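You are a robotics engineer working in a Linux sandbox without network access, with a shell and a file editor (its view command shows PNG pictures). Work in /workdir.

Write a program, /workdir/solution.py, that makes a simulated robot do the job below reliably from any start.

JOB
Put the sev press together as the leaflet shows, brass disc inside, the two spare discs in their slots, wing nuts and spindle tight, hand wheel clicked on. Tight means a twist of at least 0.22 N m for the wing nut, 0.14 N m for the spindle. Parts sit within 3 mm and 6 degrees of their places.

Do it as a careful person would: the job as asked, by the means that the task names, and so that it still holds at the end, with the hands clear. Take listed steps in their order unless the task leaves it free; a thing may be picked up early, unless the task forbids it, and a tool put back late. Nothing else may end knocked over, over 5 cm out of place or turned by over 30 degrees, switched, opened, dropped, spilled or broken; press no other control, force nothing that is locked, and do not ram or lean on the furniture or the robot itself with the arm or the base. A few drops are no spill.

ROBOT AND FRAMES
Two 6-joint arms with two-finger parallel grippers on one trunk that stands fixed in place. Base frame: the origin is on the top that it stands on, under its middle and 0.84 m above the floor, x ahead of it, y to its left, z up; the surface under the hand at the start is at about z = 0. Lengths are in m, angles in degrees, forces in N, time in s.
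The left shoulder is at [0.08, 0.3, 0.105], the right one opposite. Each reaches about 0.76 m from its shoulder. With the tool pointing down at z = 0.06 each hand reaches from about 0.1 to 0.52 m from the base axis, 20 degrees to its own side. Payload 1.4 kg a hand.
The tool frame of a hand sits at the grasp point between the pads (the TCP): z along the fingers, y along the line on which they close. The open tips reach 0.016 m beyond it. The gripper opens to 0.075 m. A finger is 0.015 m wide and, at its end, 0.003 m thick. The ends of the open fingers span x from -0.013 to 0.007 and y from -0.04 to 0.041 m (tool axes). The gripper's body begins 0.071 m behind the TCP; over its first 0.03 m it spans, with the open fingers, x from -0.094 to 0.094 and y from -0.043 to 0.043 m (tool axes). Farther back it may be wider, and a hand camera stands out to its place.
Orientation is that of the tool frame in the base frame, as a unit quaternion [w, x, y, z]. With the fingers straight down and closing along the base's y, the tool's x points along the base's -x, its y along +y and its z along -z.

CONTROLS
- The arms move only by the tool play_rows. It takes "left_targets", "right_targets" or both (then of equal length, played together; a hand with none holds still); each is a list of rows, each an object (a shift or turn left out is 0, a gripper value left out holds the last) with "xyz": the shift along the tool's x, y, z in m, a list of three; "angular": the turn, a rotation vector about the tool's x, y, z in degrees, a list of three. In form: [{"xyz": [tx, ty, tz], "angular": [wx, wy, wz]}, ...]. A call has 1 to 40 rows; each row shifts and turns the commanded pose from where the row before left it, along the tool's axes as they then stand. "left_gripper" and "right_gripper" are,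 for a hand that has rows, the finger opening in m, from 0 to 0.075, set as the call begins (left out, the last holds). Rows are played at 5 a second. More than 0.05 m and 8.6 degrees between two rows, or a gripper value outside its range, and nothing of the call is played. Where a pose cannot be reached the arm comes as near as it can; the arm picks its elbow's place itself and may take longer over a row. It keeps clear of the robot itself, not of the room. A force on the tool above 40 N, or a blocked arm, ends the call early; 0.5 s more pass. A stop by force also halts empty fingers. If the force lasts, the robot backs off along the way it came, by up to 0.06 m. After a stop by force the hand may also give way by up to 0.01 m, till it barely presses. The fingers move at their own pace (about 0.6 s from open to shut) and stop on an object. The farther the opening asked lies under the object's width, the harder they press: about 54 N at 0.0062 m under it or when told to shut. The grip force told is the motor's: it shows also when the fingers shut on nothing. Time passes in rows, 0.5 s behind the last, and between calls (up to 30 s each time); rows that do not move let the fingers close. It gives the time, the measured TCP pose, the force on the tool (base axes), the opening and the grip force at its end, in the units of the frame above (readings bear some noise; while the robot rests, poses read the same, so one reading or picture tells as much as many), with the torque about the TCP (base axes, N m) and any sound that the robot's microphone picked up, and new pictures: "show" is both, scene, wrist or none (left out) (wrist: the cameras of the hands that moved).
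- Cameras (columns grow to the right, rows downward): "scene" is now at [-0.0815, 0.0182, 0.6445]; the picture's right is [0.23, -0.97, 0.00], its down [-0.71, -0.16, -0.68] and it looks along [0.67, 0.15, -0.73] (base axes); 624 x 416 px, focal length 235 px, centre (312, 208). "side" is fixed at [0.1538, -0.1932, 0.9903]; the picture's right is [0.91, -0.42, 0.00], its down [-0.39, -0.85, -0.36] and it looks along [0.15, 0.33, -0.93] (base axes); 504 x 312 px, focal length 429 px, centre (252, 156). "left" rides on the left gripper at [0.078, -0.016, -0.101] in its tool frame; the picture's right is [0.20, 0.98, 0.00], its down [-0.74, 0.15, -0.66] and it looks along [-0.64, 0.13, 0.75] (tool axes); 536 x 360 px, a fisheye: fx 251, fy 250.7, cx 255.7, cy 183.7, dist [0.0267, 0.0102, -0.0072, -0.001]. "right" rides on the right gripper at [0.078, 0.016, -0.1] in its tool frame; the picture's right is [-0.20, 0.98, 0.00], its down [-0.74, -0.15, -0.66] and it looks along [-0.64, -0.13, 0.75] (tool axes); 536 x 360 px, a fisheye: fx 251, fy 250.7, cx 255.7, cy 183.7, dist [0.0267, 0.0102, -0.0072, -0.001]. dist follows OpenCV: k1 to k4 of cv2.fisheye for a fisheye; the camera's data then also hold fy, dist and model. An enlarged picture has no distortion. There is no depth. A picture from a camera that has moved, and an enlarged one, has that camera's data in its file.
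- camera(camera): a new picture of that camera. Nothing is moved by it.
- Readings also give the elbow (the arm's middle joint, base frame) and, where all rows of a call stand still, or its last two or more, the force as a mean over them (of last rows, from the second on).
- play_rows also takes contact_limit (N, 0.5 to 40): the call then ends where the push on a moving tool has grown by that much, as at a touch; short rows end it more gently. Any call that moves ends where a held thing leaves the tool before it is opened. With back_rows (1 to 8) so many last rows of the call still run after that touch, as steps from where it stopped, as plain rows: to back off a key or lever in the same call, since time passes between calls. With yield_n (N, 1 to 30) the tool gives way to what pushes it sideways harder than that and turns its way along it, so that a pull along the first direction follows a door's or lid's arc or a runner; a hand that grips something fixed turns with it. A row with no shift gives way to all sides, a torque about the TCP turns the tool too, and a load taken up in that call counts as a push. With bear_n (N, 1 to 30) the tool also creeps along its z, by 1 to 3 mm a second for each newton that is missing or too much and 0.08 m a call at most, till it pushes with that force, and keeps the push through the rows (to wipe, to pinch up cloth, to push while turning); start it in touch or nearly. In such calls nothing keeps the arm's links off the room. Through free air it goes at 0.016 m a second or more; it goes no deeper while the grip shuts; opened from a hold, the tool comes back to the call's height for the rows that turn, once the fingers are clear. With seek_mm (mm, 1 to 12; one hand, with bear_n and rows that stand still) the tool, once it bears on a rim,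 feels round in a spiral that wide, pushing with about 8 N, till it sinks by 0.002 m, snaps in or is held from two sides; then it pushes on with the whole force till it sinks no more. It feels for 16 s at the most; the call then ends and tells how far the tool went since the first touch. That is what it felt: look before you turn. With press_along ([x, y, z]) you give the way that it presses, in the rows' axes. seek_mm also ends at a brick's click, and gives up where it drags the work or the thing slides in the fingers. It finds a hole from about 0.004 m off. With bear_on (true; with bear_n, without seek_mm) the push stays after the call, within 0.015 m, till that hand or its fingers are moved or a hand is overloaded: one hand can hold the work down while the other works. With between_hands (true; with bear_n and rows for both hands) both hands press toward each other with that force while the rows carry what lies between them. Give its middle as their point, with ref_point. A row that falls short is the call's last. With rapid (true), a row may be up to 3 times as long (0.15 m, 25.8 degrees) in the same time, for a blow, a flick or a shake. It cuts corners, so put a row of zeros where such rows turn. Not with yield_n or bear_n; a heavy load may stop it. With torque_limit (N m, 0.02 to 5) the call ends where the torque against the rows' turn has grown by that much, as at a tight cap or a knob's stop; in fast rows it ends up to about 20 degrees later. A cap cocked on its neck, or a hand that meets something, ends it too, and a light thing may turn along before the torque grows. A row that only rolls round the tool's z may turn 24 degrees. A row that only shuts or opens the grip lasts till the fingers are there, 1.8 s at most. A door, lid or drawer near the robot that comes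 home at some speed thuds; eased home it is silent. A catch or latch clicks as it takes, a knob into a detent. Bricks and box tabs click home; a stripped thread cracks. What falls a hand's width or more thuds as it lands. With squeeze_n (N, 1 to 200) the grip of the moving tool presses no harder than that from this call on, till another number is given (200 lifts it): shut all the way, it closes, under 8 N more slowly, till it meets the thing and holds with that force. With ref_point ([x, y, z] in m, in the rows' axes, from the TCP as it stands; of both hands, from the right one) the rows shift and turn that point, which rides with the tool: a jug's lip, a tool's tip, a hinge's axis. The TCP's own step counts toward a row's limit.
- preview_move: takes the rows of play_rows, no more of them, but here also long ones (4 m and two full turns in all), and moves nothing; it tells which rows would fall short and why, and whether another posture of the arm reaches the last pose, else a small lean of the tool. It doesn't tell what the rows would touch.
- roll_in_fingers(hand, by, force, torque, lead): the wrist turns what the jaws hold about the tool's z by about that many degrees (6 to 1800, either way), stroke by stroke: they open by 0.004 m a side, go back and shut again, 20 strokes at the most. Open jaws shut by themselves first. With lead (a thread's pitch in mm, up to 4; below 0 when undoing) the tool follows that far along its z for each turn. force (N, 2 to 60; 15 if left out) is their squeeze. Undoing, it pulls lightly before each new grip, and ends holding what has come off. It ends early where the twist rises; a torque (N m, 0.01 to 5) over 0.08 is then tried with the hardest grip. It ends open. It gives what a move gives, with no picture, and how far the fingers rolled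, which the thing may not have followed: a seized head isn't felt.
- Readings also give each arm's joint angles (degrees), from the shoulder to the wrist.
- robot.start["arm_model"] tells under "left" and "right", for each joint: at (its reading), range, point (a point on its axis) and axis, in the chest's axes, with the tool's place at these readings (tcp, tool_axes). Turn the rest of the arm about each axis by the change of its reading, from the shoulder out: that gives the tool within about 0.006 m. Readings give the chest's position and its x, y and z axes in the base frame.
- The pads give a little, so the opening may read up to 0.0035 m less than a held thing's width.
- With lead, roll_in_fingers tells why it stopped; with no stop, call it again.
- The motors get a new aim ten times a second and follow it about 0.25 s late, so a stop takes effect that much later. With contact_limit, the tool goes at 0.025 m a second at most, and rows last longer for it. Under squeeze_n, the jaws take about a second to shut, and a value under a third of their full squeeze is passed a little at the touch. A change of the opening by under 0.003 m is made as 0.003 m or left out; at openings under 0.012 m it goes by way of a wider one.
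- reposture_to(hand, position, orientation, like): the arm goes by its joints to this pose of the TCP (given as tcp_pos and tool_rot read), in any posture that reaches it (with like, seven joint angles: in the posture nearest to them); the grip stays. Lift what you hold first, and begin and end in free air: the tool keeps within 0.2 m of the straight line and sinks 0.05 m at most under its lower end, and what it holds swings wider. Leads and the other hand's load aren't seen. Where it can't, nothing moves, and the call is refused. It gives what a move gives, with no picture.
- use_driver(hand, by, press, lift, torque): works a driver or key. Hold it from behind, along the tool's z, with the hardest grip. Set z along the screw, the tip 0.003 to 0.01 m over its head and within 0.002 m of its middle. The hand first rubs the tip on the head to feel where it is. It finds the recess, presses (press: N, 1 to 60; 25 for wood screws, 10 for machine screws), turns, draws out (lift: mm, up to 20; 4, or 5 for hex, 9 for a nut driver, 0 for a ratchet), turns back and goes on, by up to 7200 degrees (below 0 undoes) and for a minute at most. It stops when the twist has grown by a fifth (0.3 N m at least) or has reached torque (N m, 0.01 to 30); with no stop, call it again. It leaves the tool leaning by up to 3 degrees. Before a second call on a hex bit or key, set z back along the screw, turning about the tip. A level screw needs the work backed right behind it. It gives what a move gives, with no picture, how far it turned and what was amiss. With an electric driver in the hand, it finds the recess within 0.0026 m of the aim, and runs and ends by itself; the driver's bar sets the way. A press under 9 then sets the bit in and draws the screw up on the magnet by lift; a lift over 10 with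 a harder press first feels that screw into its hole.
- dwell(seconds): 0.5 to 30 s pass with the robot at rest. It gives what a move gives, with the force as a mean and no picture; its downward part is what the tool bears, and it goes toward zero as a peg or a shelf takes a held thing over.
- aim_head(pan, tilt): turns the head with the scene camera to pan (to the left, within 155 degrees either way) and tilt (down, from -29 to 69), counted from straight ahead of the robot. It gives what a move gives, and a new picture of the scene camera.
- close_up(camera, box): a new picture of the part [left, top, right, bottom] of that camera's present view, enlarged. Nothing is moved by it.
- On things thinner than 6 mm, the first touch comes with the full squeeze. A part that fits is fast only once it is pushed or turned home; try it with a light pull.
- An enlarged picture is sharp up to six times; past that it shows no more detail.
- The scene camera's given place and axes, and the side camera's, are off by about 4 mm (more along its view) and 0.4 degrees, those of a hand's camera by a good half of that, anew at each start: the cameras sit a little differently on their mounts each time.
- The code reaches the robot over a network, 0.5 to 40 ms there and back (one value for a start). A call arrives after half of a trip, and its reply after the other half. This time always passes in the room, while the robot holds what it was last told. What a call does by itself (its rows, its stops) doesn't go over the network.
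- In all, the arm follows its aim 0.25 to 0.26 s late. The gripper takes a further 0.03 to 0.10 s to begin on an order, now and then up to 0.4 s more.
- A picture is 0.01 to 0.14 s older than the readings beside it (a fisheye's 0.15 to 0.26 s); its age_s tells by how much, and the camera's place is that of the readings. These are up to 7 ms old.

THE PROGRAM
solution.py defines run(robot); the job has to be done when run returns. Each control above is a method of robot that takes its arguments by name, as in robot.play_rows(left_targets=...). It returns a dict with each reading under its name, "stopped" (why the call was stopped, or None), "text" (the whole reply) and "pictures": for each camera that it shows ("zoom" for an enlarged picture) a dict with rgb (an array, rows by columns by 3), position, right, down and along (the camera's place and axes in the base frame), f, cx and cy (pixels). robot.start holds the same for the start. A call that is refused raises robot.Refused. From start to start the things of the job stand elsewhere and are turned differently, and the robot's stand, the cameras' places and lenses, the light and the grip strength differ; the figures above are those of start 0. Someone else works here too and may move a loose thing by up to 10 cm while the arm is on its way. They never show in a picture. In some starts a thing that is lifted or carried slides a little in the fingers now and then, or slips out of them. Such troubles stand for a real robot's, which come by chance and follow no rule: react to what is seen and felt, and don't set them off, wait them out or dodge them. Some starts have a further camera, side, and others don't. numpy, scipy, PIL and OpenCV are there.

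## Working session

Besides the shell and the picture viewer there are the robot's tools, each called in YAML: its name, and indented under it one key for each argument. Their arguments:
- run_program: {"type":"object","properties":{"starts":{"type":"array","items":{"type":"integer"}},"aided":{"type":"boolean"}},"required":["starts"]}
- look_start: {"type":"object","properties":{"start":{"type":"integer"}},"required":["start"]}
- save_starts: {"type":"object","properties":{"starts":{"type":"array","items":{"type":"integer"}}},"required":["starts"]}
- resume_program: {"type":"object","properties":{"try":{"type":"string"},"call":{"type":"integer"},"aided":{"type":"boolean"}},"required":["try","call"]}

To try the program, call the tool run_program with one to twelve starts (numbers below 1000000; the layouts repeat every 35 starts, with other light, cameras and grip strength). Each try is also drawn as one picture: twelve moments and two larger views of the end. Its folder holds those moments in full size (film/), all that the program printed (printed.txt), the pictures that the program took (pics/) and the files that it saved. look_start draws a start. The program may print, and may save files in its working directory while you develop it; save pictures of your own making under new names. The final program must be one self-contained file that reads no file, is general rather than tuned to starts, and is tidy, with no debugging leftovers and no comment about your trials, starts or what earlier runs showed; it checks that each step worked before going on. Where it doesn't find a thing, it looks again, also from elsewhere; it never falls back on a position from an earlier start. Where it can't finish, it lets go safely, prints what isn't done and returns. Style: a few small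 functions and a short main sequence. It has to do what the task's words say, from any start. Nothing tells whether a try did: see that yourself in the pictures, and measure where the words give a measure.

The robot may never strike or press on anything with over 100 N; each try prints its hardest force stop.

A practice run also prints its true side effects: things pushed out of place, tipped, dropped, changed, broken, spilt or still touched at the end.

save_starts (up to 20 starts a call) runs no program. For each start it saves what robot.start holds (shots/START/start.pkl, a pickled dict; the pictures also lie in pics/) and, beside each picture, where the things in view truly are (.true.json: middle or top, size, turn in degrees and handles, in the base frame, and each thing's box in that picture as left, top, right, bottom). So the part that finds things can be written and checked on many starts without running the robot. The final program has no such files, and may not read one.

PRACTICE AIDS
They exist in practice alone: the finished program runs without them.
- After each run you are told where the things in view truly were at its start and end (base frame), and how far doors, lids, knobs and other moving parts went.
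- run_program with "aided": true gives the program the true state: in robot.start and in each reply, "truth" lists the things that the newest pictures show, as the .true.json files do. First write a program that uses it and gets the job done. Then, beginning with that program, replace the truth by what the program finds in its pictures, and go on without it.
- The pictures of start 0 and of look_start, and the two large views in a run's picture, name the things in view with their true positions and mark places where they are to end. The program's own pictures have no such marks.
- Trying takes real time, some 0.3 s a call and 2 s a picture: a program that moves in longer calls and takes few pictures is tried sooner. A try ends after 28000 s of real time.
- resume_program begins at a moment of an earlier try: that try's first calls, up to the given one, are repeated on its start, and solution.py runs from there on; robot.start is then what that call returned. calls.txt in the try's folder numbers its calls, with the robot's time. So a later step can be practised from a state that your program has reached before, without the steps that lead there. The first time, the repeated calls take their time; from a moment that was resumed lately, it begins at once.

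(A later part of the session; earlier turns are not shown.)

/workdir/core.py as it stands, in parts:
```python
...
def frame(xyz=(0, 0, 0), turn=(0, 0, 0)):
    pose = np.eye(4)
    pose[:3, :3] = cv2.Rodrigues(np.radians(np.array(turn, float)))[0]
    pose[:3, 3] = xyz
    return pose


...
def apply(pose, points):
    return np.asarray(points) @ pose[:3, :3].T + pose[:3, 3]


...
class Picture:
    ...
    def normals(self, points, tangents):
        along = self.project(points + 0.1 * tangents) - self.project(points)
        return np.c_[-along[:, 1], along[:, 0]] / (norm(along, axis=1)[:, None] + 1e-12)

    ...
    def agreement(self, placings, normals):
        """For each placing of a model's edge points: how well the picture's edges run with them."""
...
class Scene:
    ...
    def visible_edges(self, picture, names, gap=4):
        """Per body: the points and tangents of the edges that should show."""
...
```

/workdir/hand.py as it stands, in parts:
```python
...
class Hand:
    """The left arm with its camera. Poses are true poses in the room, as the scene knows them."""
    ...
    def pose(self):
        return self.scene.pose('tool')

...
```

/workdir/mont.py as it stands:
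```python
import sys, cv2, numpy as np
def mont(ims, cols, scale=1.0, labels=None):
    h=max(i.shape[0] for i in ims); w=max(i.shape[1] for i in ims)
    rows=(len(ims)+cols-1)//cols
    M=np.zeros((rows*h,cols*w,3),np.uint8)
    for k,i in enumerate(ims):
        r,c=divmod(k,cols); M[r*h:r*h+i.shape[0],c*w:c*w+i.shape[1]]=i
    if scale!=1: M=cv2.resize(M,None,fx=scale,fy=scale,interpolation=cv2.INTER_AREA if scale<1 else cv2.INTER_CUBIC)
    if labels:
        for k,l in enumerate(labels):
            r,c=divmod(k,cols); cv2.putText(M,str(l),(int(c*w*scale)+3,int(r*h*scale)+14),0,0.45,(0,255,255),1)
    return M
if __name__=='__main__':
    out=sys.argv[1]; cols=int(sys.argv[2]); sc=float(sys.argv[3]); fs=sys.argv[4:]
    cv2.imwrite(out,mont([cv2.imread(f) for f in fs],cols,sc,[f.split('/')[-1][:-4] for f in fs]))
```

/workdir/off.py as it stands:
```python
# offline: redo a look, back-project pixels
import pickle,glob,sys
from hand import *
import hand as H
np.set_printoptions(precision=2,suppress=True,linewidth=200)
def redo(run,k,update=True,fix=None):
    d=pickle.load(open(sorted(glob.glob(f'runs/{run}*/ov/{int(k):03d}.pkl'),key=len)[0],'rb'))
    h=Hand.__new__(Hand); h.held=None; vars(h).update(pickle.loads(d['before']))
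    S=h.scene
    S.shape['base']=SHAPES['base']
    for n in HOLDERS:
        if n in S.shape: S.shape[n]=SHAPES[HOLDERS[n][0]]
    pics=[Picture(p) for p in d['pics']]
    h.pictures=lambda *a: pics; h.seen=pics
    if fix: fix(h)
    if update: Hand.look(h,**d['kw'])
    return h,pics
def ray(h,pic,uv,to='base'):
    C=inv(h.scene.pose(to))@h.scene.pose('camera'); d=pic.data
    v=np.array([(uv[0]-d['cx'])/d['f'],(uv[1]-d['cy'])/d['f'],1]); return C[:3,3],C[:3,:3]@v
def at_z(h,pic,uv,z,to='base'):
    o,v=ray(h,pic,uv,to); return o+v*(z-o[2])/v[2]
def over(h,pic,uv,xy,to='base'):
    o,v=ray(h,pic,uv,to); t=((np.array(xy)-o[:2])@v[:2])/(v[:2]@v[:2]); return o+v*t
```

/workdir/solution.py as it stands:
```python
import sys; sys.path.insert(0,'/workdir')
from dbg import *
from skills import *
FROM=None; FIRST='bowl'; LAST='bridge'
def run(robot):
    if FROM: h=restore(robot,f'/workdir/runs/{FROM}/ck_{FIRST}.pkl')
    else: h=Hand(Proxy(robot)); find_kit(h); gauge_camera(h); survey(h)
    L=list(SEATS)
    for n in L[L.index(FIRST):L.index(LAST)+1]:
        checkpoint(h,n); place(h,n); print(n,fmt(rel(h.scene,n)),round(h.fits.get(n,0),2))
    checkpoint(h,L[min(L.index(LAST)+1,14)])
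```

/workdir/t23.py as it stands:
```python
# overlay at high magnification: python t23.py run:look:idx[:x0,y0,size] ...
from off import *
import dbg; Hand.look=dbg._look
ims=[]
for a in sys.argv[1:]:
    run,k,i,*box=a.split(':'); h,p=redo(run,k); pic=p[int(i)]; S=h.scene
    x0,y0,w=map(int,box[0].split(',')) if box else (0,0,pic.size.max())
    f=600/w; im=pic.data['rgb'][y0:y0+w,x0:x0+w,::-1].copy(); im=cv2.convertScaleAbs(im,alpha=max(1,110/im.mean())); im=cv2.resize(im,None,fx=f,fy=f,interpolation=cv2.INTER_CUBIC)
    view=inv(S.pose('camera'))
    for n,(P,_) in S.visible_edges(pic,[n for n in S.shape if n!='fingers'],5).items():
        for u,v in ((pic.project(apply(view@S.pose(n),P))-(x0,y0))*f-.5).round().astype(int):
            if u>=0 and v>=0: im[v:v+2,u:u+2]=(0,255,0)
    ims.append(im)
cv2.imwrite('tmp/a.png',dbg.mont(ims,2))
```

```bash
cd /workdir; cat > t28.py <<'E'
from off import *
import dbg; Hand.look=dbg._look
def agree(S,pic,n,shift=(0,0,0)):
    e=S.visible_edges(pic,[n],2)
    if n not in e: return 0,0
    P,T=e[n]; pose=inv(S.pose('camera'))@frame(shift)@S.pose(n); X=apply(pose,P); return pic.agreement(X,pic.normals(X,T@pose[:3,:3].T)),len(P)
for run in ('014_start5','015_start12','015_start1','017_start9'):
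    h,p=redo(run,3); S=h.scene
    print(run,*[f"{n[:3]+n[-2:]}:{h.fits[n]*100:.0f}/{agree(S,p[0],n)[0]*100:.0f}/{agree(S,p[0],n,(9,7,0))[0]*100:.0f}({agree(S,p[0],n)[1]})" for n in h.fits])
E
python t28.py
```

```text
014_start5 rinng:44/87/16(140) matat:85/94/36(294) wheel:77/69/18(74) stasc:44/30/24(95) firer:68/89/30(102) pison:67/61/25(114) basse:52/57/30(932) brige:50/78/19(192) brasc:79/95/30(85) firut:61/45/-8(83) secut:60/38/5(80) spile:64/71/3(113) barel:83/98/30(90) ribsc:52/40/16(94) crale:46/68/32(355) secer:70/78/33(96)
015_start12 rinng:89/93/33(138) matat:82/94/33(281) wheel:89/70/13(73) stasc:63/38/17(93) firer:90/92/23(99) pison:71/66/27(93) basse:68/66/32(916) brige:65/80/24(194) brasc:81/94/23(84) firut:81/46/-16(83) secut:63/47/-3(80) spile:68/71/8(112) barel:87/99/19(69) ribsc:69/48/6(94) crale:66/74/33(352) secer:89/83/30(94)
015_start1 rinng:85/93/34(139) matat:80/95/39(282) wheel:85/71/13(75) stasc:57/35/18(95) firer:82/91/22(101) pison:76/74/22(101) basse:66/61/34(910) brige:61/78/26(197) brasc:76/94/30(83) firut:79/46/-19(83) secut:68/43/-2(80) spile:68/71/6(112) barel:99/99/23(73) ribsc:66/48/13(93) crale:58/76/29(352) secer:83/79/26(95)
017_start9 rinng:40/77/-1(137) matat:91/95/25(289) bowwl:97/91/18(11) wheel:85/71/14(72) stasc:60/27/12(92) firer:84/85/25(98) pison:79/70/24(113) basse:65/59/34(899) brige:59/81/17(197) brasc:83/96/28(84) firut:74/48/-15(83) secut:66/42/1(80) spile:62/68/5(109) barel:94/98/23(86) ribsc:66/39/7(62) crale:62/71/28(347) secer:81/81/43(93)
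```

```bash
cd /workdir; sed -n '/===== bowl/,/===== star/p' runs/017_start9/trace.txt | cut -c1-150 | grep -v "approach n1 tool"; python t23.py 017_start9:7:1 017_start9:8:1 017_start9:9:1 017_start9:10:1
```

```text
===== bowl 9 real 11
#10 t12 travel n17 tool [-99.2 262.0 80.9 52.3 -166.8 -20.6] miss [2.8 -1.3 1.2] w16.5/0 F[-0.1 -0.6 0.4] Tz-0.02 
   look 5 bowl fit 0.83 base 0.00 at [-120.0 294.3 8.0 -0.0 0.0 140.3] 
#13 t14 pick n3 tool [-103.9 263.8 46.0 52.7 -165.9 -22.2] miss [-2.1 0.2 -0.7] w16.5/0 F[-0.3 1.0 1.7] Tz0.0 
   look 6 bowl fit 0.81 base 0.00 at [-120.0 294.1 7.9 -0.0 0.0 140.5] 
#22 t20 pick n0 tool [-103.4 265.1 34.5 52.3 -165.5 -22.5] miss  w4.2/30 F[0.5 -0.4 1.8] Tz-0.01 
   look 7 bowl fit 0.75 base 0.00 at [-119.3 297.1 6.1 0.3 -0.3 140.4] inhand [-2.7 -0.7 1.9 0.2 -0.2 -0.4]
#25 t22 pick n4 bowl [-118.0 297.2 49.2 0.3 -0.5 140.5] miss [1.4 -0.0 -2.0] w4.2/29 F[-1.0 0.0 -1.5] Tz-0.01 
#26 t27 travel n20 bowl [-1.7 -1.4 46.7 -0.3 0.3 0.0] miss [-1.4 -1.4 1.8] w4.2/30 F[-0.3 0.8 -1.2] Tz0.01 
   look 8 bowl fit 0.65 base 0.66 at [-3.3 -1.9 45.9 0.0 0.1 -0.1] inhand [-2.7 -1.0 2.3 0.1 0.0 -0.3]
#30 t28 approach n1 bowl [0.2 -0.8 43.4 -0.0 0.0 0.1] miss [0.5 -0.7 0.3] w4.2/30 F[0.9 -0.2 0.2] Tz0.0 
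#31 t29 approach n1 bowl [-0.0 0.8 41.6 0.2 -0.0 0.1] miss [-0.1 0.8 -0.3] w4.2/29 F[-0.2 0.7 -1.2] Tz-0.04 
#32 t30 insert n2 bowl [-0.7 0.1 33.0 0.1 0.1 -0.1] miss [-0.6 0.1 1.0] w3.9/29 F[0.5 -1.1 -0.2] Tz0.0 
   look 9 bowl fit 0.41 base 0.57 at [0.0 0.4 33.4 0.4 0.2 -0.2] inhand [-2.7 -1.0 2.2 0.2 0.0 -0.2]
#36 t31 approach n1 bowl [1.2 -0.1 29.1 0.3 0.2 -0.1] miss [1.1 -0.1 0.1] w3.9/29 F[0.3 1.0 0.4] Tz-0.04 
#37 t32 approach n1 bowl [-0.2 0.8 26.3 0.4 0.2 -0.2] miss [-0.3 0.8 -0.9] w3.9/29 F[0.5 -0.7 0.6] Tz-0.04 
#38 t32 approach n1 bowl [-0.3 0.7 26.2 0.4 0.2 -0.2] miss [-0.4 0.6 0.1] w3.9/29 F[-0.1 0.1 -1.0] Tz0.0 
#39 t33 approach n1 bowl [1.3 0.6 24.6 0.3 0.1 -0.0] miss [1.1 0.6 -1.6] w3.9/28 F[0.9 -2.1 -0.2] Tz0.02 
#40 t34 approach n1 bowl [-0.1 -0.8 24.0 0.3 0.1 -0.2] miss [-0.1 -0.8 -1.4] w3.9/29 F[-1.0 0.1 -0.7] Tz0.0 
#41 t35 approach n1 bowl [-0.1 -0.4 24.1 0.4 0.2 -0.2] miss [-0.0 -0.3 -1.1] w3.9/29 F[0.5 -0.6 -0.6] Tz0.02 
#42 t36 approach n1 bowl [-0.5 0.4 24.3 0.5 0.3 -0.0] miss [-0.5 0.3 -0.9] w3.9/28 F[0.6 -0.1 -0.7] Tz-0.01 
#43 t38 press_in n7 bowl [0.2 -0.1 22.3 0.4 -0.3 -0.1] miss [0.4 -0.4 9.6] w3.9/28 F[-0.3 -0.7 3.5] Tz0.02 
#44 t39 insert n1 bowl [0.6 0.2 22.4 0.3 -0.2 -0.1] miss [0.5 0.2 3.4] w3.9/28 F[0.1 -1.1 -0.1] Tz0.01 
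#45 t39 let_go n1 bowl [0.6 0.5 23.0 0.6 -0.3 -0.2] miss [0.0 0.2 0.5] w3.9/28 F[0.0 -0.4 -0.8] Tz0.02 
#46 t40 let_go n0 bowl [0.8 0.6 24.0 0.5 -0.4 -0.2] miss  w9.7/0 F[-0.3 -1.0 -0.5] Tz0.02 
#47 t42 let_go n4 tool [-32.1 15.3 78.6 133.1 101.2 14.5] miss [-0.1 0.0 0.6] w9.7/0 F[-1.1 0.0 -0.3] Tz0.01 
   look 10 bowl fit 0.54 base 0.66 at [1.3 1.6 19.4 1.9 -0.6 -0.2] 
===== star disc 49 real 59
```

View /workdir/tmp/a.png

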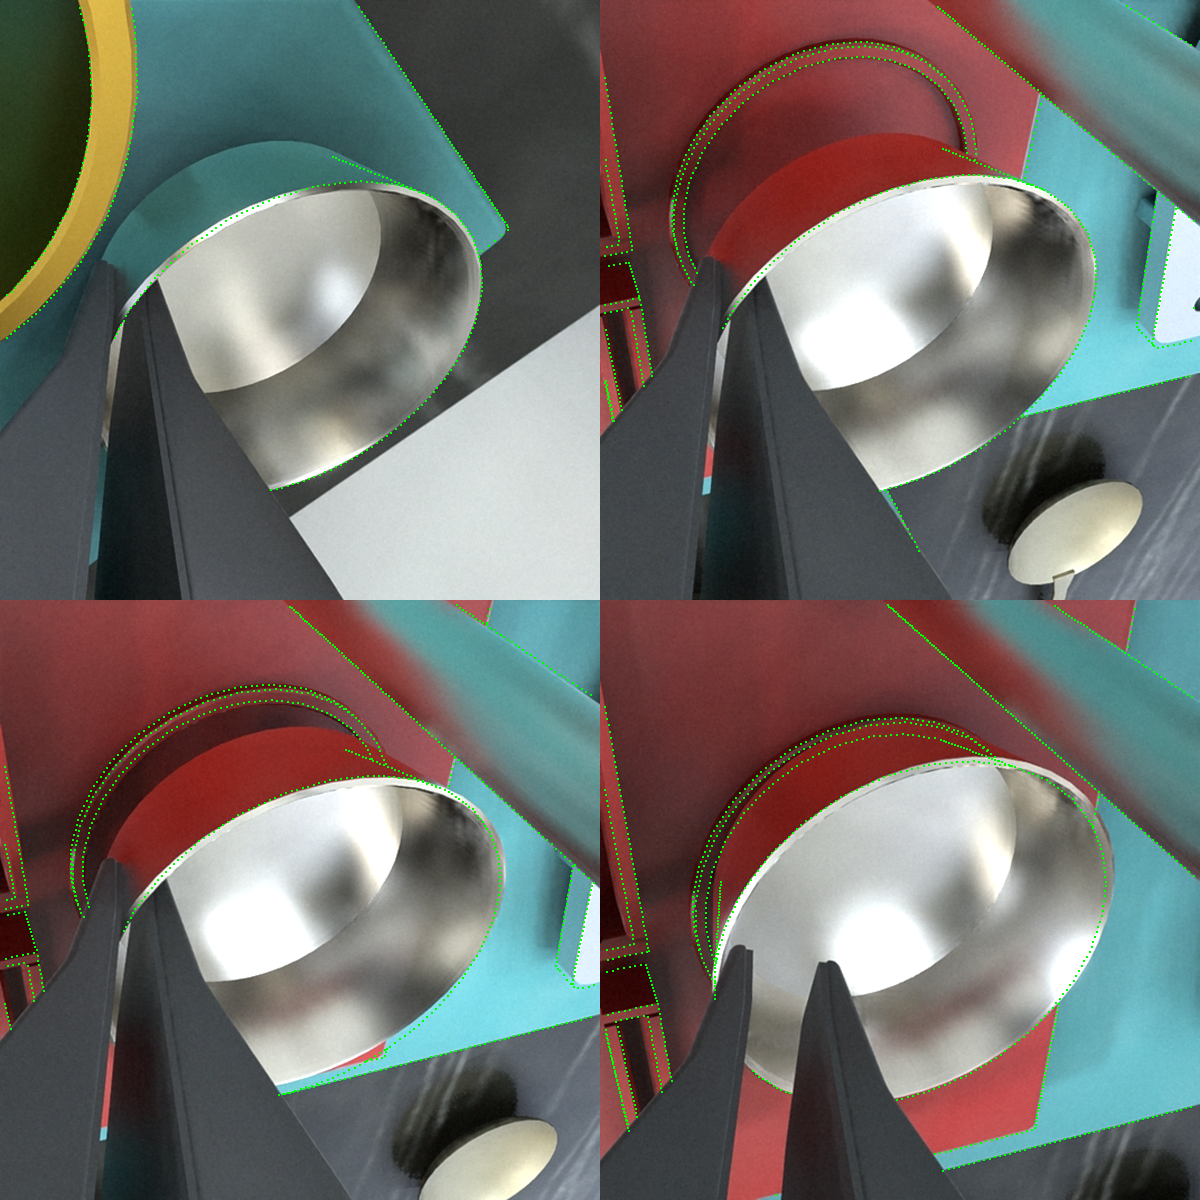

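```bash
cd /workdir; ls; wc -l core.py hand.py skills.py solution.py dbg.py; cat core.py
```

```text
__pycache__
ba.py
col.py
core.py
dbg.py
dev.py
fing.py
fit.py
geo.py
hand.py
kin.py
mont.py
off.py
pics
plan.py
runs
shots
showlog.py
skills.py
solution.py
start0
t1.py
t10.py
t11.py
t12.py
t13.py
t14.py
t15.py
t16.py
t17.py
t18.py
t19.py
t2.py
t20.py
t21.py
t22.py
t23.py
t24.py
t25.py
t26.py
t27.py
t28.py
t3.py
t4.py
t5.py
t6.py
t7.py
t8.py
t9.py
tmp
vis.py
  462 core.py
  268 hand.py
  183 skills.py
   11 solution.py
   57 dbg.py
  981 total
"""Puts the sev press together with the left arm, guided by its hand camera.

Lengths are in mm and angles in degrees. Every part has a model of its edges.
One Kalman filter fits these models to the pictures; it tracks the parts
together with the errors of the joint readings and of the camera's mount.
"""
import cv2
import numpy as np
from numpy.linalg import inv, norm
from scipy.spatial import ConvexHull


class Trouble(Exception):
    """A step did not work."""


# ---------------------------------------------------------------- geometry

def frame(xyz=(0, 0, 0), turn=(0, 0, 0)):
    pose = np.eye(4)
    pose[:3, :3] = cv2.Rodrigues(np.radians(np.array(turn, float)))[0]
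    pose[:3, 3] = xyz
    return pose


def turn_of(pose):
    rot = pose[:3, :3]
    axis = np.array([rot[2, 1] - rot[1, 2], rot[0, 2] - rot[2, 0], rot[1, 0] - rot[0, 1]])
    return np.degrees(np.arctan2(norm(axis), np.trace(rot) - 1)) * axis / (norm(axis) + 1e-15)


def yaw_of(pose):
    return np.degrees(np.arctan2(pose[1, 0], pose[0, 0]))


def spin(yaw):
    return frame(turn=(0, 0, yaw))


def raised(pose, height):
    return frame((0, 0, height)) @ pose


def apply(pose, points):
    return np.asarray(points) @ pose[:3, :3].T + pose[:3, 3]


def adjoint(pose):
    """Maps a small motion in a pose's own axes to a motion of the room."""
    rot = pose[:3, :3]
    return np.block([[rot, np.radians(np.cross(pose[:3, 3], rot.T).T)], [np.zeros((3, 3)), rot]])


def between(start, goal, step, angle=8.0):
    """Evenly spaced poses after start, up to goal."""
    shift, turn = goal[:3, 3] - start[:3, 3], turn_of(inv(start) @ goal)
    count = int(max(1, np.ceil(norm(shift) / step), np.ceil(norm(turn) / angle)))
    return [frame(shift * k / count) @ start @ frame(turn=turn * k / count) for k in range(1, count + 1)]


def circle(radius, x=0, y=0, corners=32):
    angles = np.arange(corners) * 2 * np.pi / corners
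    return np.c_[x + radius * np.cos(angles), y + radius * np.sin(angles)]


def rect(x0, x1, y0, y1):
    return np.array([[x1, y1], [x0, y1], [x0, y0], [x1, y0]], float)


def at_height(outline, z):
    return np.c_[outline, np.full(len(outline), z)]


def planes_of(points):
    return np.unique(ConvexHull(points).equations.round(6), axis=0)


class Solid:
    """A convex prism with holes. Edges: t top, b bottom, s sides, h rims of holes."""

    def __init__(self, outline, z0, z1, holes=(), top=None, pose=np.eye(4), edges='tbsh'):
        self.low = apply(pose, at_height(outline, z0))
        self.high = apply(pose, at_height(outline if top is None else top, z1))
        self.corners = np.r_[self.low, self.high]
        self.centre = self.corners.mean(0)
        self.radius = norm(self.corners - self.centre, axis=1).max()
        self.planes = planes_of(self.corners)
        self.holes = [planes_of(apply(pose, np.r_[at_height(h, z0 - 1), at_height(h, z1 + 1)])) for h in holes]
        rims = [apply(pose, at_height(h, z1)) for h in holes]
        self.loops = [self.high] * ('t' in edges) + [self.low] * ('b' in edges) + rims * ('h' in edges)
        self.sides = 's' in edges

    def segments(self, eye):
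        found = [np.stack([loop, np.roll(loop, -1, 0)], 1) for loop in self.loops]
        normal = np.cross(np.roll(self.low, -1, 0) - self.low, self.high - self.low)
        normal /= norm(normal, axis=1)[:, None]
        facing = ((eye - self.low) * normal).sum(1) > 0
        shown = (facing != np.roll(facing, 1)) | ((normal * np.roll(normal, 1, 0)).sum(1) < 0.5)
        return np.concatenate(found + [np.stack([self.low, self.high], 1)[shown & self.sides]])

    def hides(self, points, eye):
        length = norm(eye - points, axis=1)
        ray = (eye - points) / length[:, None]
        near = norm(np.cross(ray, self.centre - eye), axis=1) < self.radius

        def crossing(planes):
            slope = ray[near] @ planes[:, :3].T
            slope[np.abs(slope) < 1e-9] = 1e-9
            t = -(points[near] @ planes[:, :3].T + planes[:, 3]) / slope
            return np.where(slope < 0, t, 0).max(1).clip(0), np.minimum(np.where(slope > 0, t, 1e9).min(1), length[near])

        enter, leave = crossing(self.planes)
        depth = leave - enter
        for a, b in map(crossing, self.holes):
            depth = depth - (np.minimum(leave, b) - np.maximum(enter, a)).clip(0)
        near[near] = depth > 0.3
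        return near


class Wire:
    """A line of edges that hides nothing."""

    def __init__(self, points):
        self.corners = np.array(points, float)

    def segments(self, eye):
        return np.stack([self.corners[:-1], self.corners[1:]], 1)

    def hides(self, points, eye):
        return np.zeros(len(points), bool)


# ------------------------------------------------------- shapes of the kit

def tube(radius, z0, z1, bore=0, y=0, corners=32, **options):
    return Solid(circle(radius, 0, y, corners), z0, z1, [circle(bore, 0, y)] if bore else [], **options)


def lozenge(half_width, half_end):
    points = np.concatenate([circle(12, s * (half_width - 12), 0, 24) for s in (1, -1)]
                            + [circle(5, s * (half_end - 5), t * 71, 16) for s in (1, -1) for t in (1, -1)])
    return points[ConvexHull(points).vertices]


def gripper_shape(width):
    cuts = [(14.5, -5, 2.5), (-1, -18, 5), (-13, -29, 7.2), (-48, -58, 22), (-62, -75, 28)]
    solids = [Solid(rect(-94, 6, -43, 43), -92, -68, edges=''), Solid(circle(31, -44, 0, 12), -200, -92, edges='')]
    for side in (1, -1):
        layers = [rect(far, 7.3, *sorted([side * width / 2, side * (width / 2 + thick)])) for _, far, thick in cuts]
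        solids += [Solid(layers[k + 1], cuts[k + 1][0], cuts[k][0], top=layers[k], edges='') for k in range(4)]
        solids.append(Solid(rect(-94, 22, *sorted([side * width / 2, side * (width / 2 + 28)])), -72, -62, edges=''))
    return solids


def finger_outline(width):
    line = np.array([(-46.13, 1.93, -31.82), (-18.29, 0, -0.87), (-4.72, 0, 15.03), (6.95, -0.28, 14.19),
                     (6.99, 2.52, 14.1), (7.35, 7.11, -12.99), (7.1, 20.78, -45.02)])
    return [Wire((line + (0, width / 2, 0)) * (1, side, 1)) for side in (1, -1)]


POST_Y = 62
UPRIGHT = frame(turn=(90, 0, 0))
WING = np.array([(6, 3), (17.1, 10.7), (17.1, 18.2), (15.1, 20.2), (10.7, 20.2), (6, 10.5)])
SHAPES = {
    'mat': [Solid(rect(-165, 154.4, -109.8, 337.2), 0, 6.3, edges='t')],
    'base': [Solid(rect(-65.2, 49.2, -84.8, 84.8), 10.4, 20.1, edges='tb'), tube(33.75, 22, 24, 31.75, edges='tbh')]
    + [tube(5.47, 22, 154.1, y=y, edges='ts') for y in (POST_Y, -POST_Y)]
    + [tube(2.93, 154.1, 175.6, y=y, edges='ts') for y in (POST_Y, -POST_Y)]
    + [Solid(rect(-54.1, -43.9, y - 26.2, y + 26.2), 22, 34.8, [rect(-51.9, -46.1, y - 24.2, y + 24.2)])
       for y in (32, -32)],
    'bowl': [Solid(circle(29), 0, 26.3, top=circle(36.1), edges='ts')],
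    'disc': [tube(25.5, -1.5, 1.5, pose=raised(UPRIGHT, 25.5))],
    'spacer': [tube(9.88, 0.9, 50, 6.15)],
    'cradle': [Solid(lozenge(31.1, 14.2), 0.2, 5.6, [circle(20.1), circle(6.3, 0, POST_Y), circle(6.3, 0, -POST_Y)]),
               tube(29.76, 5.6, 18.5, 26.4)],
    'brass disc': [tube(25.42, 0, 3)],
    'ring': [tube(25.5, 0.7, 3.9, 21.4)],
    'barrel': [tube(25.48, 0, 69, 22.2)],
    'piston': [tube(20.95, 1.2, 14.1), tube(7.02, 14.1, 53.9)],
    'bridge': [Solid(lozenge(27.85, 13.9), 0, 7.5, [circle(3.8, 0, POST_Y), circle(3.8, 0, -POST_Y)]),
               tube(12.65, 7.5, 17.5, 6.7)],
    'nut': [tube(7.21, 0, 10.5, 3.47)] + [Solid(WING, -1.6, 1.6, pose=spin(a) @ UPRIGHT) for a in (0, 180)],
    'spindle': [tube(6, 0, 29.3, edges=''), tube(13.84, 29.3, 47.3, corners=12), tube(4.9, 47.3, 59.5)],
    'wheel': [Solid(circle(1, corners=48) * (22.5 + 1.1 * np.cos(np.arange(48) * np.pi / 3))[:, None], 9.5, 21.2,
                    edges='ts'), tube(10, 0, 9.5, edges='')],
}


# ---------------------------------------------------------------- pictures

class Picture:
    def __init__(self, data):
        self.data, self.focal = data, data['f']
        rgb = data['rgb'].astype(np.float32)
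        self.image = cv2.GaussianBlur(rgb * (100 / rgb.mean()), (0, 0), 0.7)
        self.size = np.array(rgb.shape[1::-1])
        u, _, vt = np.linalg.svd(np.array([data['right'], data['down'], data['along']]).T)
        self.pose = frame(np.array(data['position']) * 1000)
        self.pose[:3, :3] = u @ vt

    def project(self, points):
        """Pixels of points that are given in the camera's axes."""
        data, flat, depth = self.data, points[..., :2], points[..., 2]
        if data.get('model') == 'fisheye':
            radius = norm(flat, axis=-1) + 1e-9
            angle = np.arctan2(radius, depth)
            scale = angle * np.polyval([*data['dist'][::-1], 1], angle ** 2) / radius
        else:
            scale = 1 / np.maximum(depth, 1)
        return flat * scale[..., None] * (self.focal, data.get('fy', self.focal)) + (data['cx'], data['cy'])

    def shows(self, points):
        pixels = self.project(points)
        inside = ((pixels > 4) & (pixels < self.size - 5)).all(-1)
        return inside & (points[..., 2] > 0.5 * norm(points, axis=-1))

    def normals(self, points, tangents):
        along = self.project(points + 0.1 * tangents) - self.project(points)
        return np.c_[-along[:, 1], along[:, 0]] / (norm(along, axis=1)[:, None] + 1e-12)

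    def nearest_edges(self, pixels, normals, reach):
        """How far along each normal an edge lies, and how clear that edge is (0 to 1)."""
        steps = np.arange(-int(2 * reach) - 3, int(2 * reach) + 4)
        line = pixels[:, None] + steps[:, None] * normals[:, None] - 0.5
        aside = normals[:, None, ::-1] * (-1.5, 1.5)
        profile = sum(cv2.remap(self.image, (line + k * aside).astype(np.float32), None, cv2.INTER_LINEAR,
                                borderMode=cv2.BORDER_REPLICATE) for k in (-1, 0, 1)) / 3
        slope = norm(profile[:, 2:] - profile[:, :-2], axis=2) / 2
        a, b, c, steps = slope[:, :-2], slope[:, 1:-1], slope[:, 2:], steps[2:-2]
        merit = np.where((b >= a) & (b > c), np.sqrt(b), 0) * np.exp(-0.5 * (steps / reach) ** 2)
        best = np.arange(len(pixels)), merit.argmax(1)
        a, b, c = a[best], b[best], c[best]
        offset = steps[best[1]] + np.clip(0.5 * (a - c) / np.minimum(a - 2 * b + c, -1e-6), -0.5, 0.5)
        return offset, np.clip((b - 2) / 8, 0, 1) * (merit[best] > 0)

    def agreement(self, placings, normals):
        """For each placing of a model's edge points: how well the picture's edges run with them."""
        if 'grain' not in vars(self):
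            soft = cv2.GaussianBlur(self.image, (0, 0), 1.2)
            slope = (cv2.Sobel(soft, -1, 1, 0) + 1j * cv2.Sobel(soft, -1, 0, 1)) / 8
            self.grain = np.pad((slope ** 2).sum(2) / ((np.abs(slope) ** 2).sum(2) + 10), 1)
        pixels = (self.project(placings) + 1).clip(0, self.size + 1).astype(int)
        return (self.grain[pixels[..., 1], pixels[..., 0]] * (normals @ (1, -1j)) ** 2).real.mean(-1)


def edge_points(picture, shape, pose, gap=4):
    """Points and tangents, in the shape's axes, of its edges as seen with it at pose in the camera's axes."""
    ends = np.concatenate([solid.segments(inv(pose)[:3, 3]) for solid in shape])
    run = ends[:, 1] - ends[:, 0]
    length = norm(run, axis=1)
    share = length * picture.focal / norm(apply(pose, ends.mean(1)), axis=1) / gap
    total = np.r_[0, np.cumsum(share)]
    marks = np.arange(0.5, total[-1])
    k = np.searchsorted(total, marks) - 1
    points = ends[k, 0] + ((marks - total[k]) / share[k])[:, None] * run[k]
    shown = picture.shows(apply(pose, points))
    return points[shown], (run[k] / length[k, None])[shown]


def unhidden(points, bodies):
    """Which points (camera's axes) none of the bodies hides."""
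    free = np.ones(len(points), bool)
    for shape, pose in bodies:
        local, eye = apply(inv(pose), points), inv(pose)[:3, 3]
        for solid in shape:
            free &= ~solid.hides(local, eye)
    return free


# --------------------------------------------------------------------- arm

class Kinematics:
    def __init__(self, start):
        model, joints = start['arm_model']['left'], [0, 1, 3, 4, 5, 6]
        chest = np.array(start['chest position'])
        self.home, self.range = np.array(model['at'])[joints], np.array(model['range'])[joints]
        self.points = (np.array(model['point'])[joints] + chest) * 1000
        self.axes = np.array([axis / norm(axis) for axis in np.array(model['axis'])[joints]])
        u, _, vt = np.linalg.svd(np.array(model['tool_axes']).T)
        self.tool = frame((np.array(model['tcp']) + chest) * 1000)
        self.tool[:3, :3] = u @ vt

    def forward(self, angles):
        """The tool's pose, the room motion per degree of each joint, and the joints' places."""
        pose, points, axes = np.eye(4), [], []
        for point, axis, angle in zip(self.points, self.axes, angles - self.home):
            points.append(apply(pose, point))
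            axes.append(pose[:3, :3] @ axis)
            joint = frame(turn=axis * angle)
            joint[:3, 3] = point - joint[:3, :3] @ point
            pose = pose @ joint
        return pose @ self.tool, np.c_[np.radians(np.cross(points, axes)), axes].T, np.array(points)

    def motors(self, angles):
        """The middles of the elbow and of the two motors that stand out at the wrist."""
        _, motions, points = self.forward(angles)
        return np.array([points[2], points[3], points[4] + 40 * motions[3:, 4]])

    def inverse(self, goal, angles=None):
        """Joint angles for a pose, or None."""
        angles = self.home if angles is None else angles
        for _ in range(40):
            pose, motions, _ = self.forward(angles)
            miss = inv(pose) @ goal
            miss = np.r_[miss[:3, 3], turn_of(miss)]
            if np.abs(miss).max() < 1e-3:
                return angles
            step = np.linalg.lstsq(inv(adjoint(pose)) @ motions, miss, rcond=1e-4)[0]
            angles = angles + step * min(1, 20 / np.abs(step).max())
        return None


def read_pose(reply):
    w, *axis = reply['left_tool_rot']
    turn = np.degrees(2 * np.arctan2(norm(axis), w)) * np.array(axis) / norm(axis)
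    return frame(np.array(reply['left_tcp_pos']) * 1000, turn)


# ------------------------------------------------------------------- scene

class Scene:
    """Poses of everything, each in the axes of its parent, with their joint uncertainty."""

    def __init__(self, kinematics, names):
        self.kinematics = kinematics
        self.slots = {name: slice(6 * k, 6 * k + 6) for k, name in enumerate(['joints', 'tool', 'camera', 'fingers', *names])}
        self.cov = 1e-4 * np.eye(6 * len(self.slots))
        self.shape, self.parent, self.local, self.wall = {}, {}, {}, None
        self.angles, self.offsets = kinematics.home, np.zeros(6)
        self.doubt('joints', (0.7, 1, 1.5, 2.5, 2.5, 2.5))
        self.put('tool', 'joints', np.eye(4), (0.3,) * 6)
        self.put('fingers', 'tool', np.eye(4), (0.01,) * 6)

    def doubt(self, name, sigma, axes=np.eye(4)):
        """Adds to the uncertainty of one entry, along axes that ride with it."""
        spread = adjoint(axes) * sigma
        self.cov[self.slots[name], self.slots[name]] += spread @ spread.T

    def put(self, name, parent, local, sigma, axes=np.eye(4)):
        self.parent[name], self.local[name] = parent, local
        self.cov[self.slots[name]], self.cov[:, self.slots[name]] = 0, 0
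        self.doubt(name, sigma, axes)

    def chain(self, name):
        """A pose in the room, and how it moves with each entry of the state."""
        if name in (None, 'joints'):
            pose, moves = np.eye(4), np.zeros((6, len(self.cov)))
            if name:
                pose, moves[:, :6], _ = self.kinematics.forward(self.angles + self.offsets)
            return pose, moves
        pose, moves = self.chain(self.parent[name])
        pose = pose @ self.local[name]
        moves[:, self.slots[name]] = adjoint(pose)
        return pose, moves

    def pose(self, name):
        return self.chain(name)[0]

    def shift(self, step):
        self.offsets = self.offsets + step[:6]
        for name in self.local:
            self.local[name] = self.local[name] @ frame(*step[self.slots[name]].reshape(2, 3))

    def visible_edges(self, picture, names, gap=4):
        """Per body: the points and tangents of the edges that should show."""
        view = inv(self.pose('camera'))
        poses = {name: view @ self.pose(name) for name in self.shape}
        found = {name: edge_points(picture, self.shape[name], poses[name], gap) for name in names}
        points = np.concatenate([apply(poses[name], found[name][0]) for name in names])
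        free = unhidden(points, [(self.shape[name], poses[name]) for name in self.shape])
        free = np.split(free, np.cumsum([len(found[name][0]) for name in names]))
        return {name: (found[name][0][ok], found[name][1][ok]) for name, ok in zip(names, free) if ok.sum() > 5}

    def measure(self, picture, edges, reach):
        """Per body: the misses of its edge points, their clarity, spread and dependence on the state."""
        camera, camera_moves = self.chain('camera')
        for name, (points, tangents) in edges.items():
            pose, moves = self.chain(name)
            relative = inv(camera) @ pose
            seen = apply(relative, points)
            pixels, normals = picture.project(seen), picture.normals(seen, tangents @ relative[:3, :3].T)
            miss, clear = picture.nearest_edges(pixels, normals, reach)
            slope = np.stack([((picture.project(seen + e) - pixels) * normals).sum(1) for e in np.eye(3) / 100], 1) * 100
            rows = np.c_[slope, np.radians(np.cross(seen, slope))]
            spread = np.hypot(0.6, 0.15 * norm(slope, axis=1))
            yield name, miss, clear, spread, rows @ adjoint(inv(camera)) @ (moves - camera_moves)

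    def update(self, pictures, names, reaches):
        """Fits the bodies' edges to pictures from one viewpoint, the enlarged ones in the last four rounds.

        Returns how well each body fits (0 to 1).
        """
        prior, total, edges = inv(self.cov), np.zeros(len(self.cov)), []
        for left, reach in enumerate(reaches, -len(reaches)):
            if left % 4 == 0 or not edges:
                edges = [self.visible_edges(picture, names) for picture in (pictures if left >= -4 else pictures[:1])]
            found = [(*body, reach * np.sqrt(picture.focal / 250)) for picture, seen in zip(pictures, edges)
                     for body in self.measure(picture, seen, reach * np.sqrt(picture.focal / 250))]
            if not found:
                return {}
            owner, width = (np.concatenate([[body[k]] * len(body[1]) for body in found]) for k in (0, 5))
            miss, clear, spread, rows = (np.concatenate([body[k] for body in found]) for k in (1, 2, 3, 4))
            step = np.zeros(len(total))
            for narrow in (1, 0.6, 0.4, 0.4):
                weight = clear / (1 + ((miss - rows @ step) / (narrow * width)) ** 2) ** 2 / (6 * spread ** 2)
                information = (rows.T * weight) @ rows + prior
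                step = np.linalg.solve(information, (rows.T * weight) @ miss - prior @ total)
            self.shift(step)
            total += step
        self.cov = inv(information)
        self.cov = (self.cov + self.cov.T) / 2
        fits = clear * np.exp(-0.5 * ((miss - rows @ step) / (1.3 * spread)) ** 2)
        return {str(name): fits[owner == name].mean() for name in set(owner)}

    def hunt(self, picture, name, axes):
        """Looks for a held part that has slid along x and z or swung about y of the axes of its grip."""
        pose = inv(self.pose('camera')) @ self.pose(name) @ axes
        shifts, swings = np.mgrid[-9:9:25j, :1, -9:9:25j].reshape(3, -1).T, np.linspace(-18, 18, 25)
        for points, tangents in self.visible_edges(picture, [name]).values():
            points = apply(inv(axes), points)
            normals = picture.normals(apply(pose, points), tangents @ (pose @ inv(axes))[:3, :3].T)
            scores = np.array([picture.agreement(apply(pose @ frame(turn=(0, swing, 0)), points)
                                                 + (shifts @ pose[:3, :3].T)[:, None], normals) for swing in swings])
            scores -= 0.005 * (norm(shifts, axis=1) + np.abs(swings)[:, None] / 2)
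            i, j = np.unravel_index(scores.argmax(), scores.shape)
            if scores[i, j] > max(scores[12, len(shifts) // 2] + 0.2, 0.4):
                moved = axes @ frame(shifts[j], (0, swings[i], 0)) @ inv(axes)
                self.put(name, 'tool', self.local[name] @ moved, (1.5, 0.3, 1.5, 1, 3, 1), axes)

    def aim_camera(self, picture, names, span):
        """Finds the camera's direction roughly, within span degrees."""
        camera, moves = self.chain('camera')
        edges = [(inv(camera) @ self.pose(name), *seen) for name, seen in self.visible_edges(picture, names, 8).items()]
        points = np.concatenate([apply(pose, points) for pose, points, _ in edges])
        normals = picture.normals(points, np.concatenate([tangents @ pose[:3, :3].T for pose, _, tangents in edges]))
        steps = np.arange(-span, span + 0.1, 0.7)
        turns = np.stack(np.meshgrid(steps, steps, steps[::2]), -1).reshape(-1, 3)
        scores = [picture.agreement(points - np.cross(np.radians(some)[:, None], points), normals)
                  for some in np.array_split(turns, 20)]
        rows = camera[:3, :3].T @ moves[3:]
        gain = self.cov @ rows.T @ inv(rows @ self.cov @ rows.T + 0.5 * np.eye(3))
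        self.shift(gain @ turns[np.concatenate(scores).argmax()])


def search(picture, camera, shape, centre, span, yaws=(0,), step=2.0):
    """The best fit of an upright shape within span of a pose, as (score, pose)."""
    tile = min(span, 10 * step)
    tiles = np.arange(-np.ceil(span / tile / 2 - 0.5), np.ceil(span / tile / 2 - 0.5) + 1) * 2 * tile
    grid = np.mgrid[-tile:tile + 0.1:step, -tile:tile + 0.1:step, :1].reshape(3, -1).T
    best = (-1, centre)
    for pose in (frame((x, y, 0)) @ centre @ spin(yaw) for x in tiles for y in tiles for yaw in yaws):
        seen = inv(camera) @ pose
        points, tangents = edge_points(picture, shape, seen, 3)
        free = np.flatnonzero(unhidden(apply(seen, points), [(shape, seen)]))
        if len(free) > 12:
            free = free[::1 + len(free) // 150]
            points = apply(seen, points[free])
            normals = picture.normals(points, tangents[free] @ seen[:3, :3].T)
            scores = picture.agreement(points + (grid @ camera[:3, :3])[:, None], normals)
            if scores.max() > best[0]:
                best = (scores.max(), frame(grid[scores.argmax()]) @ pose)
    return best
```

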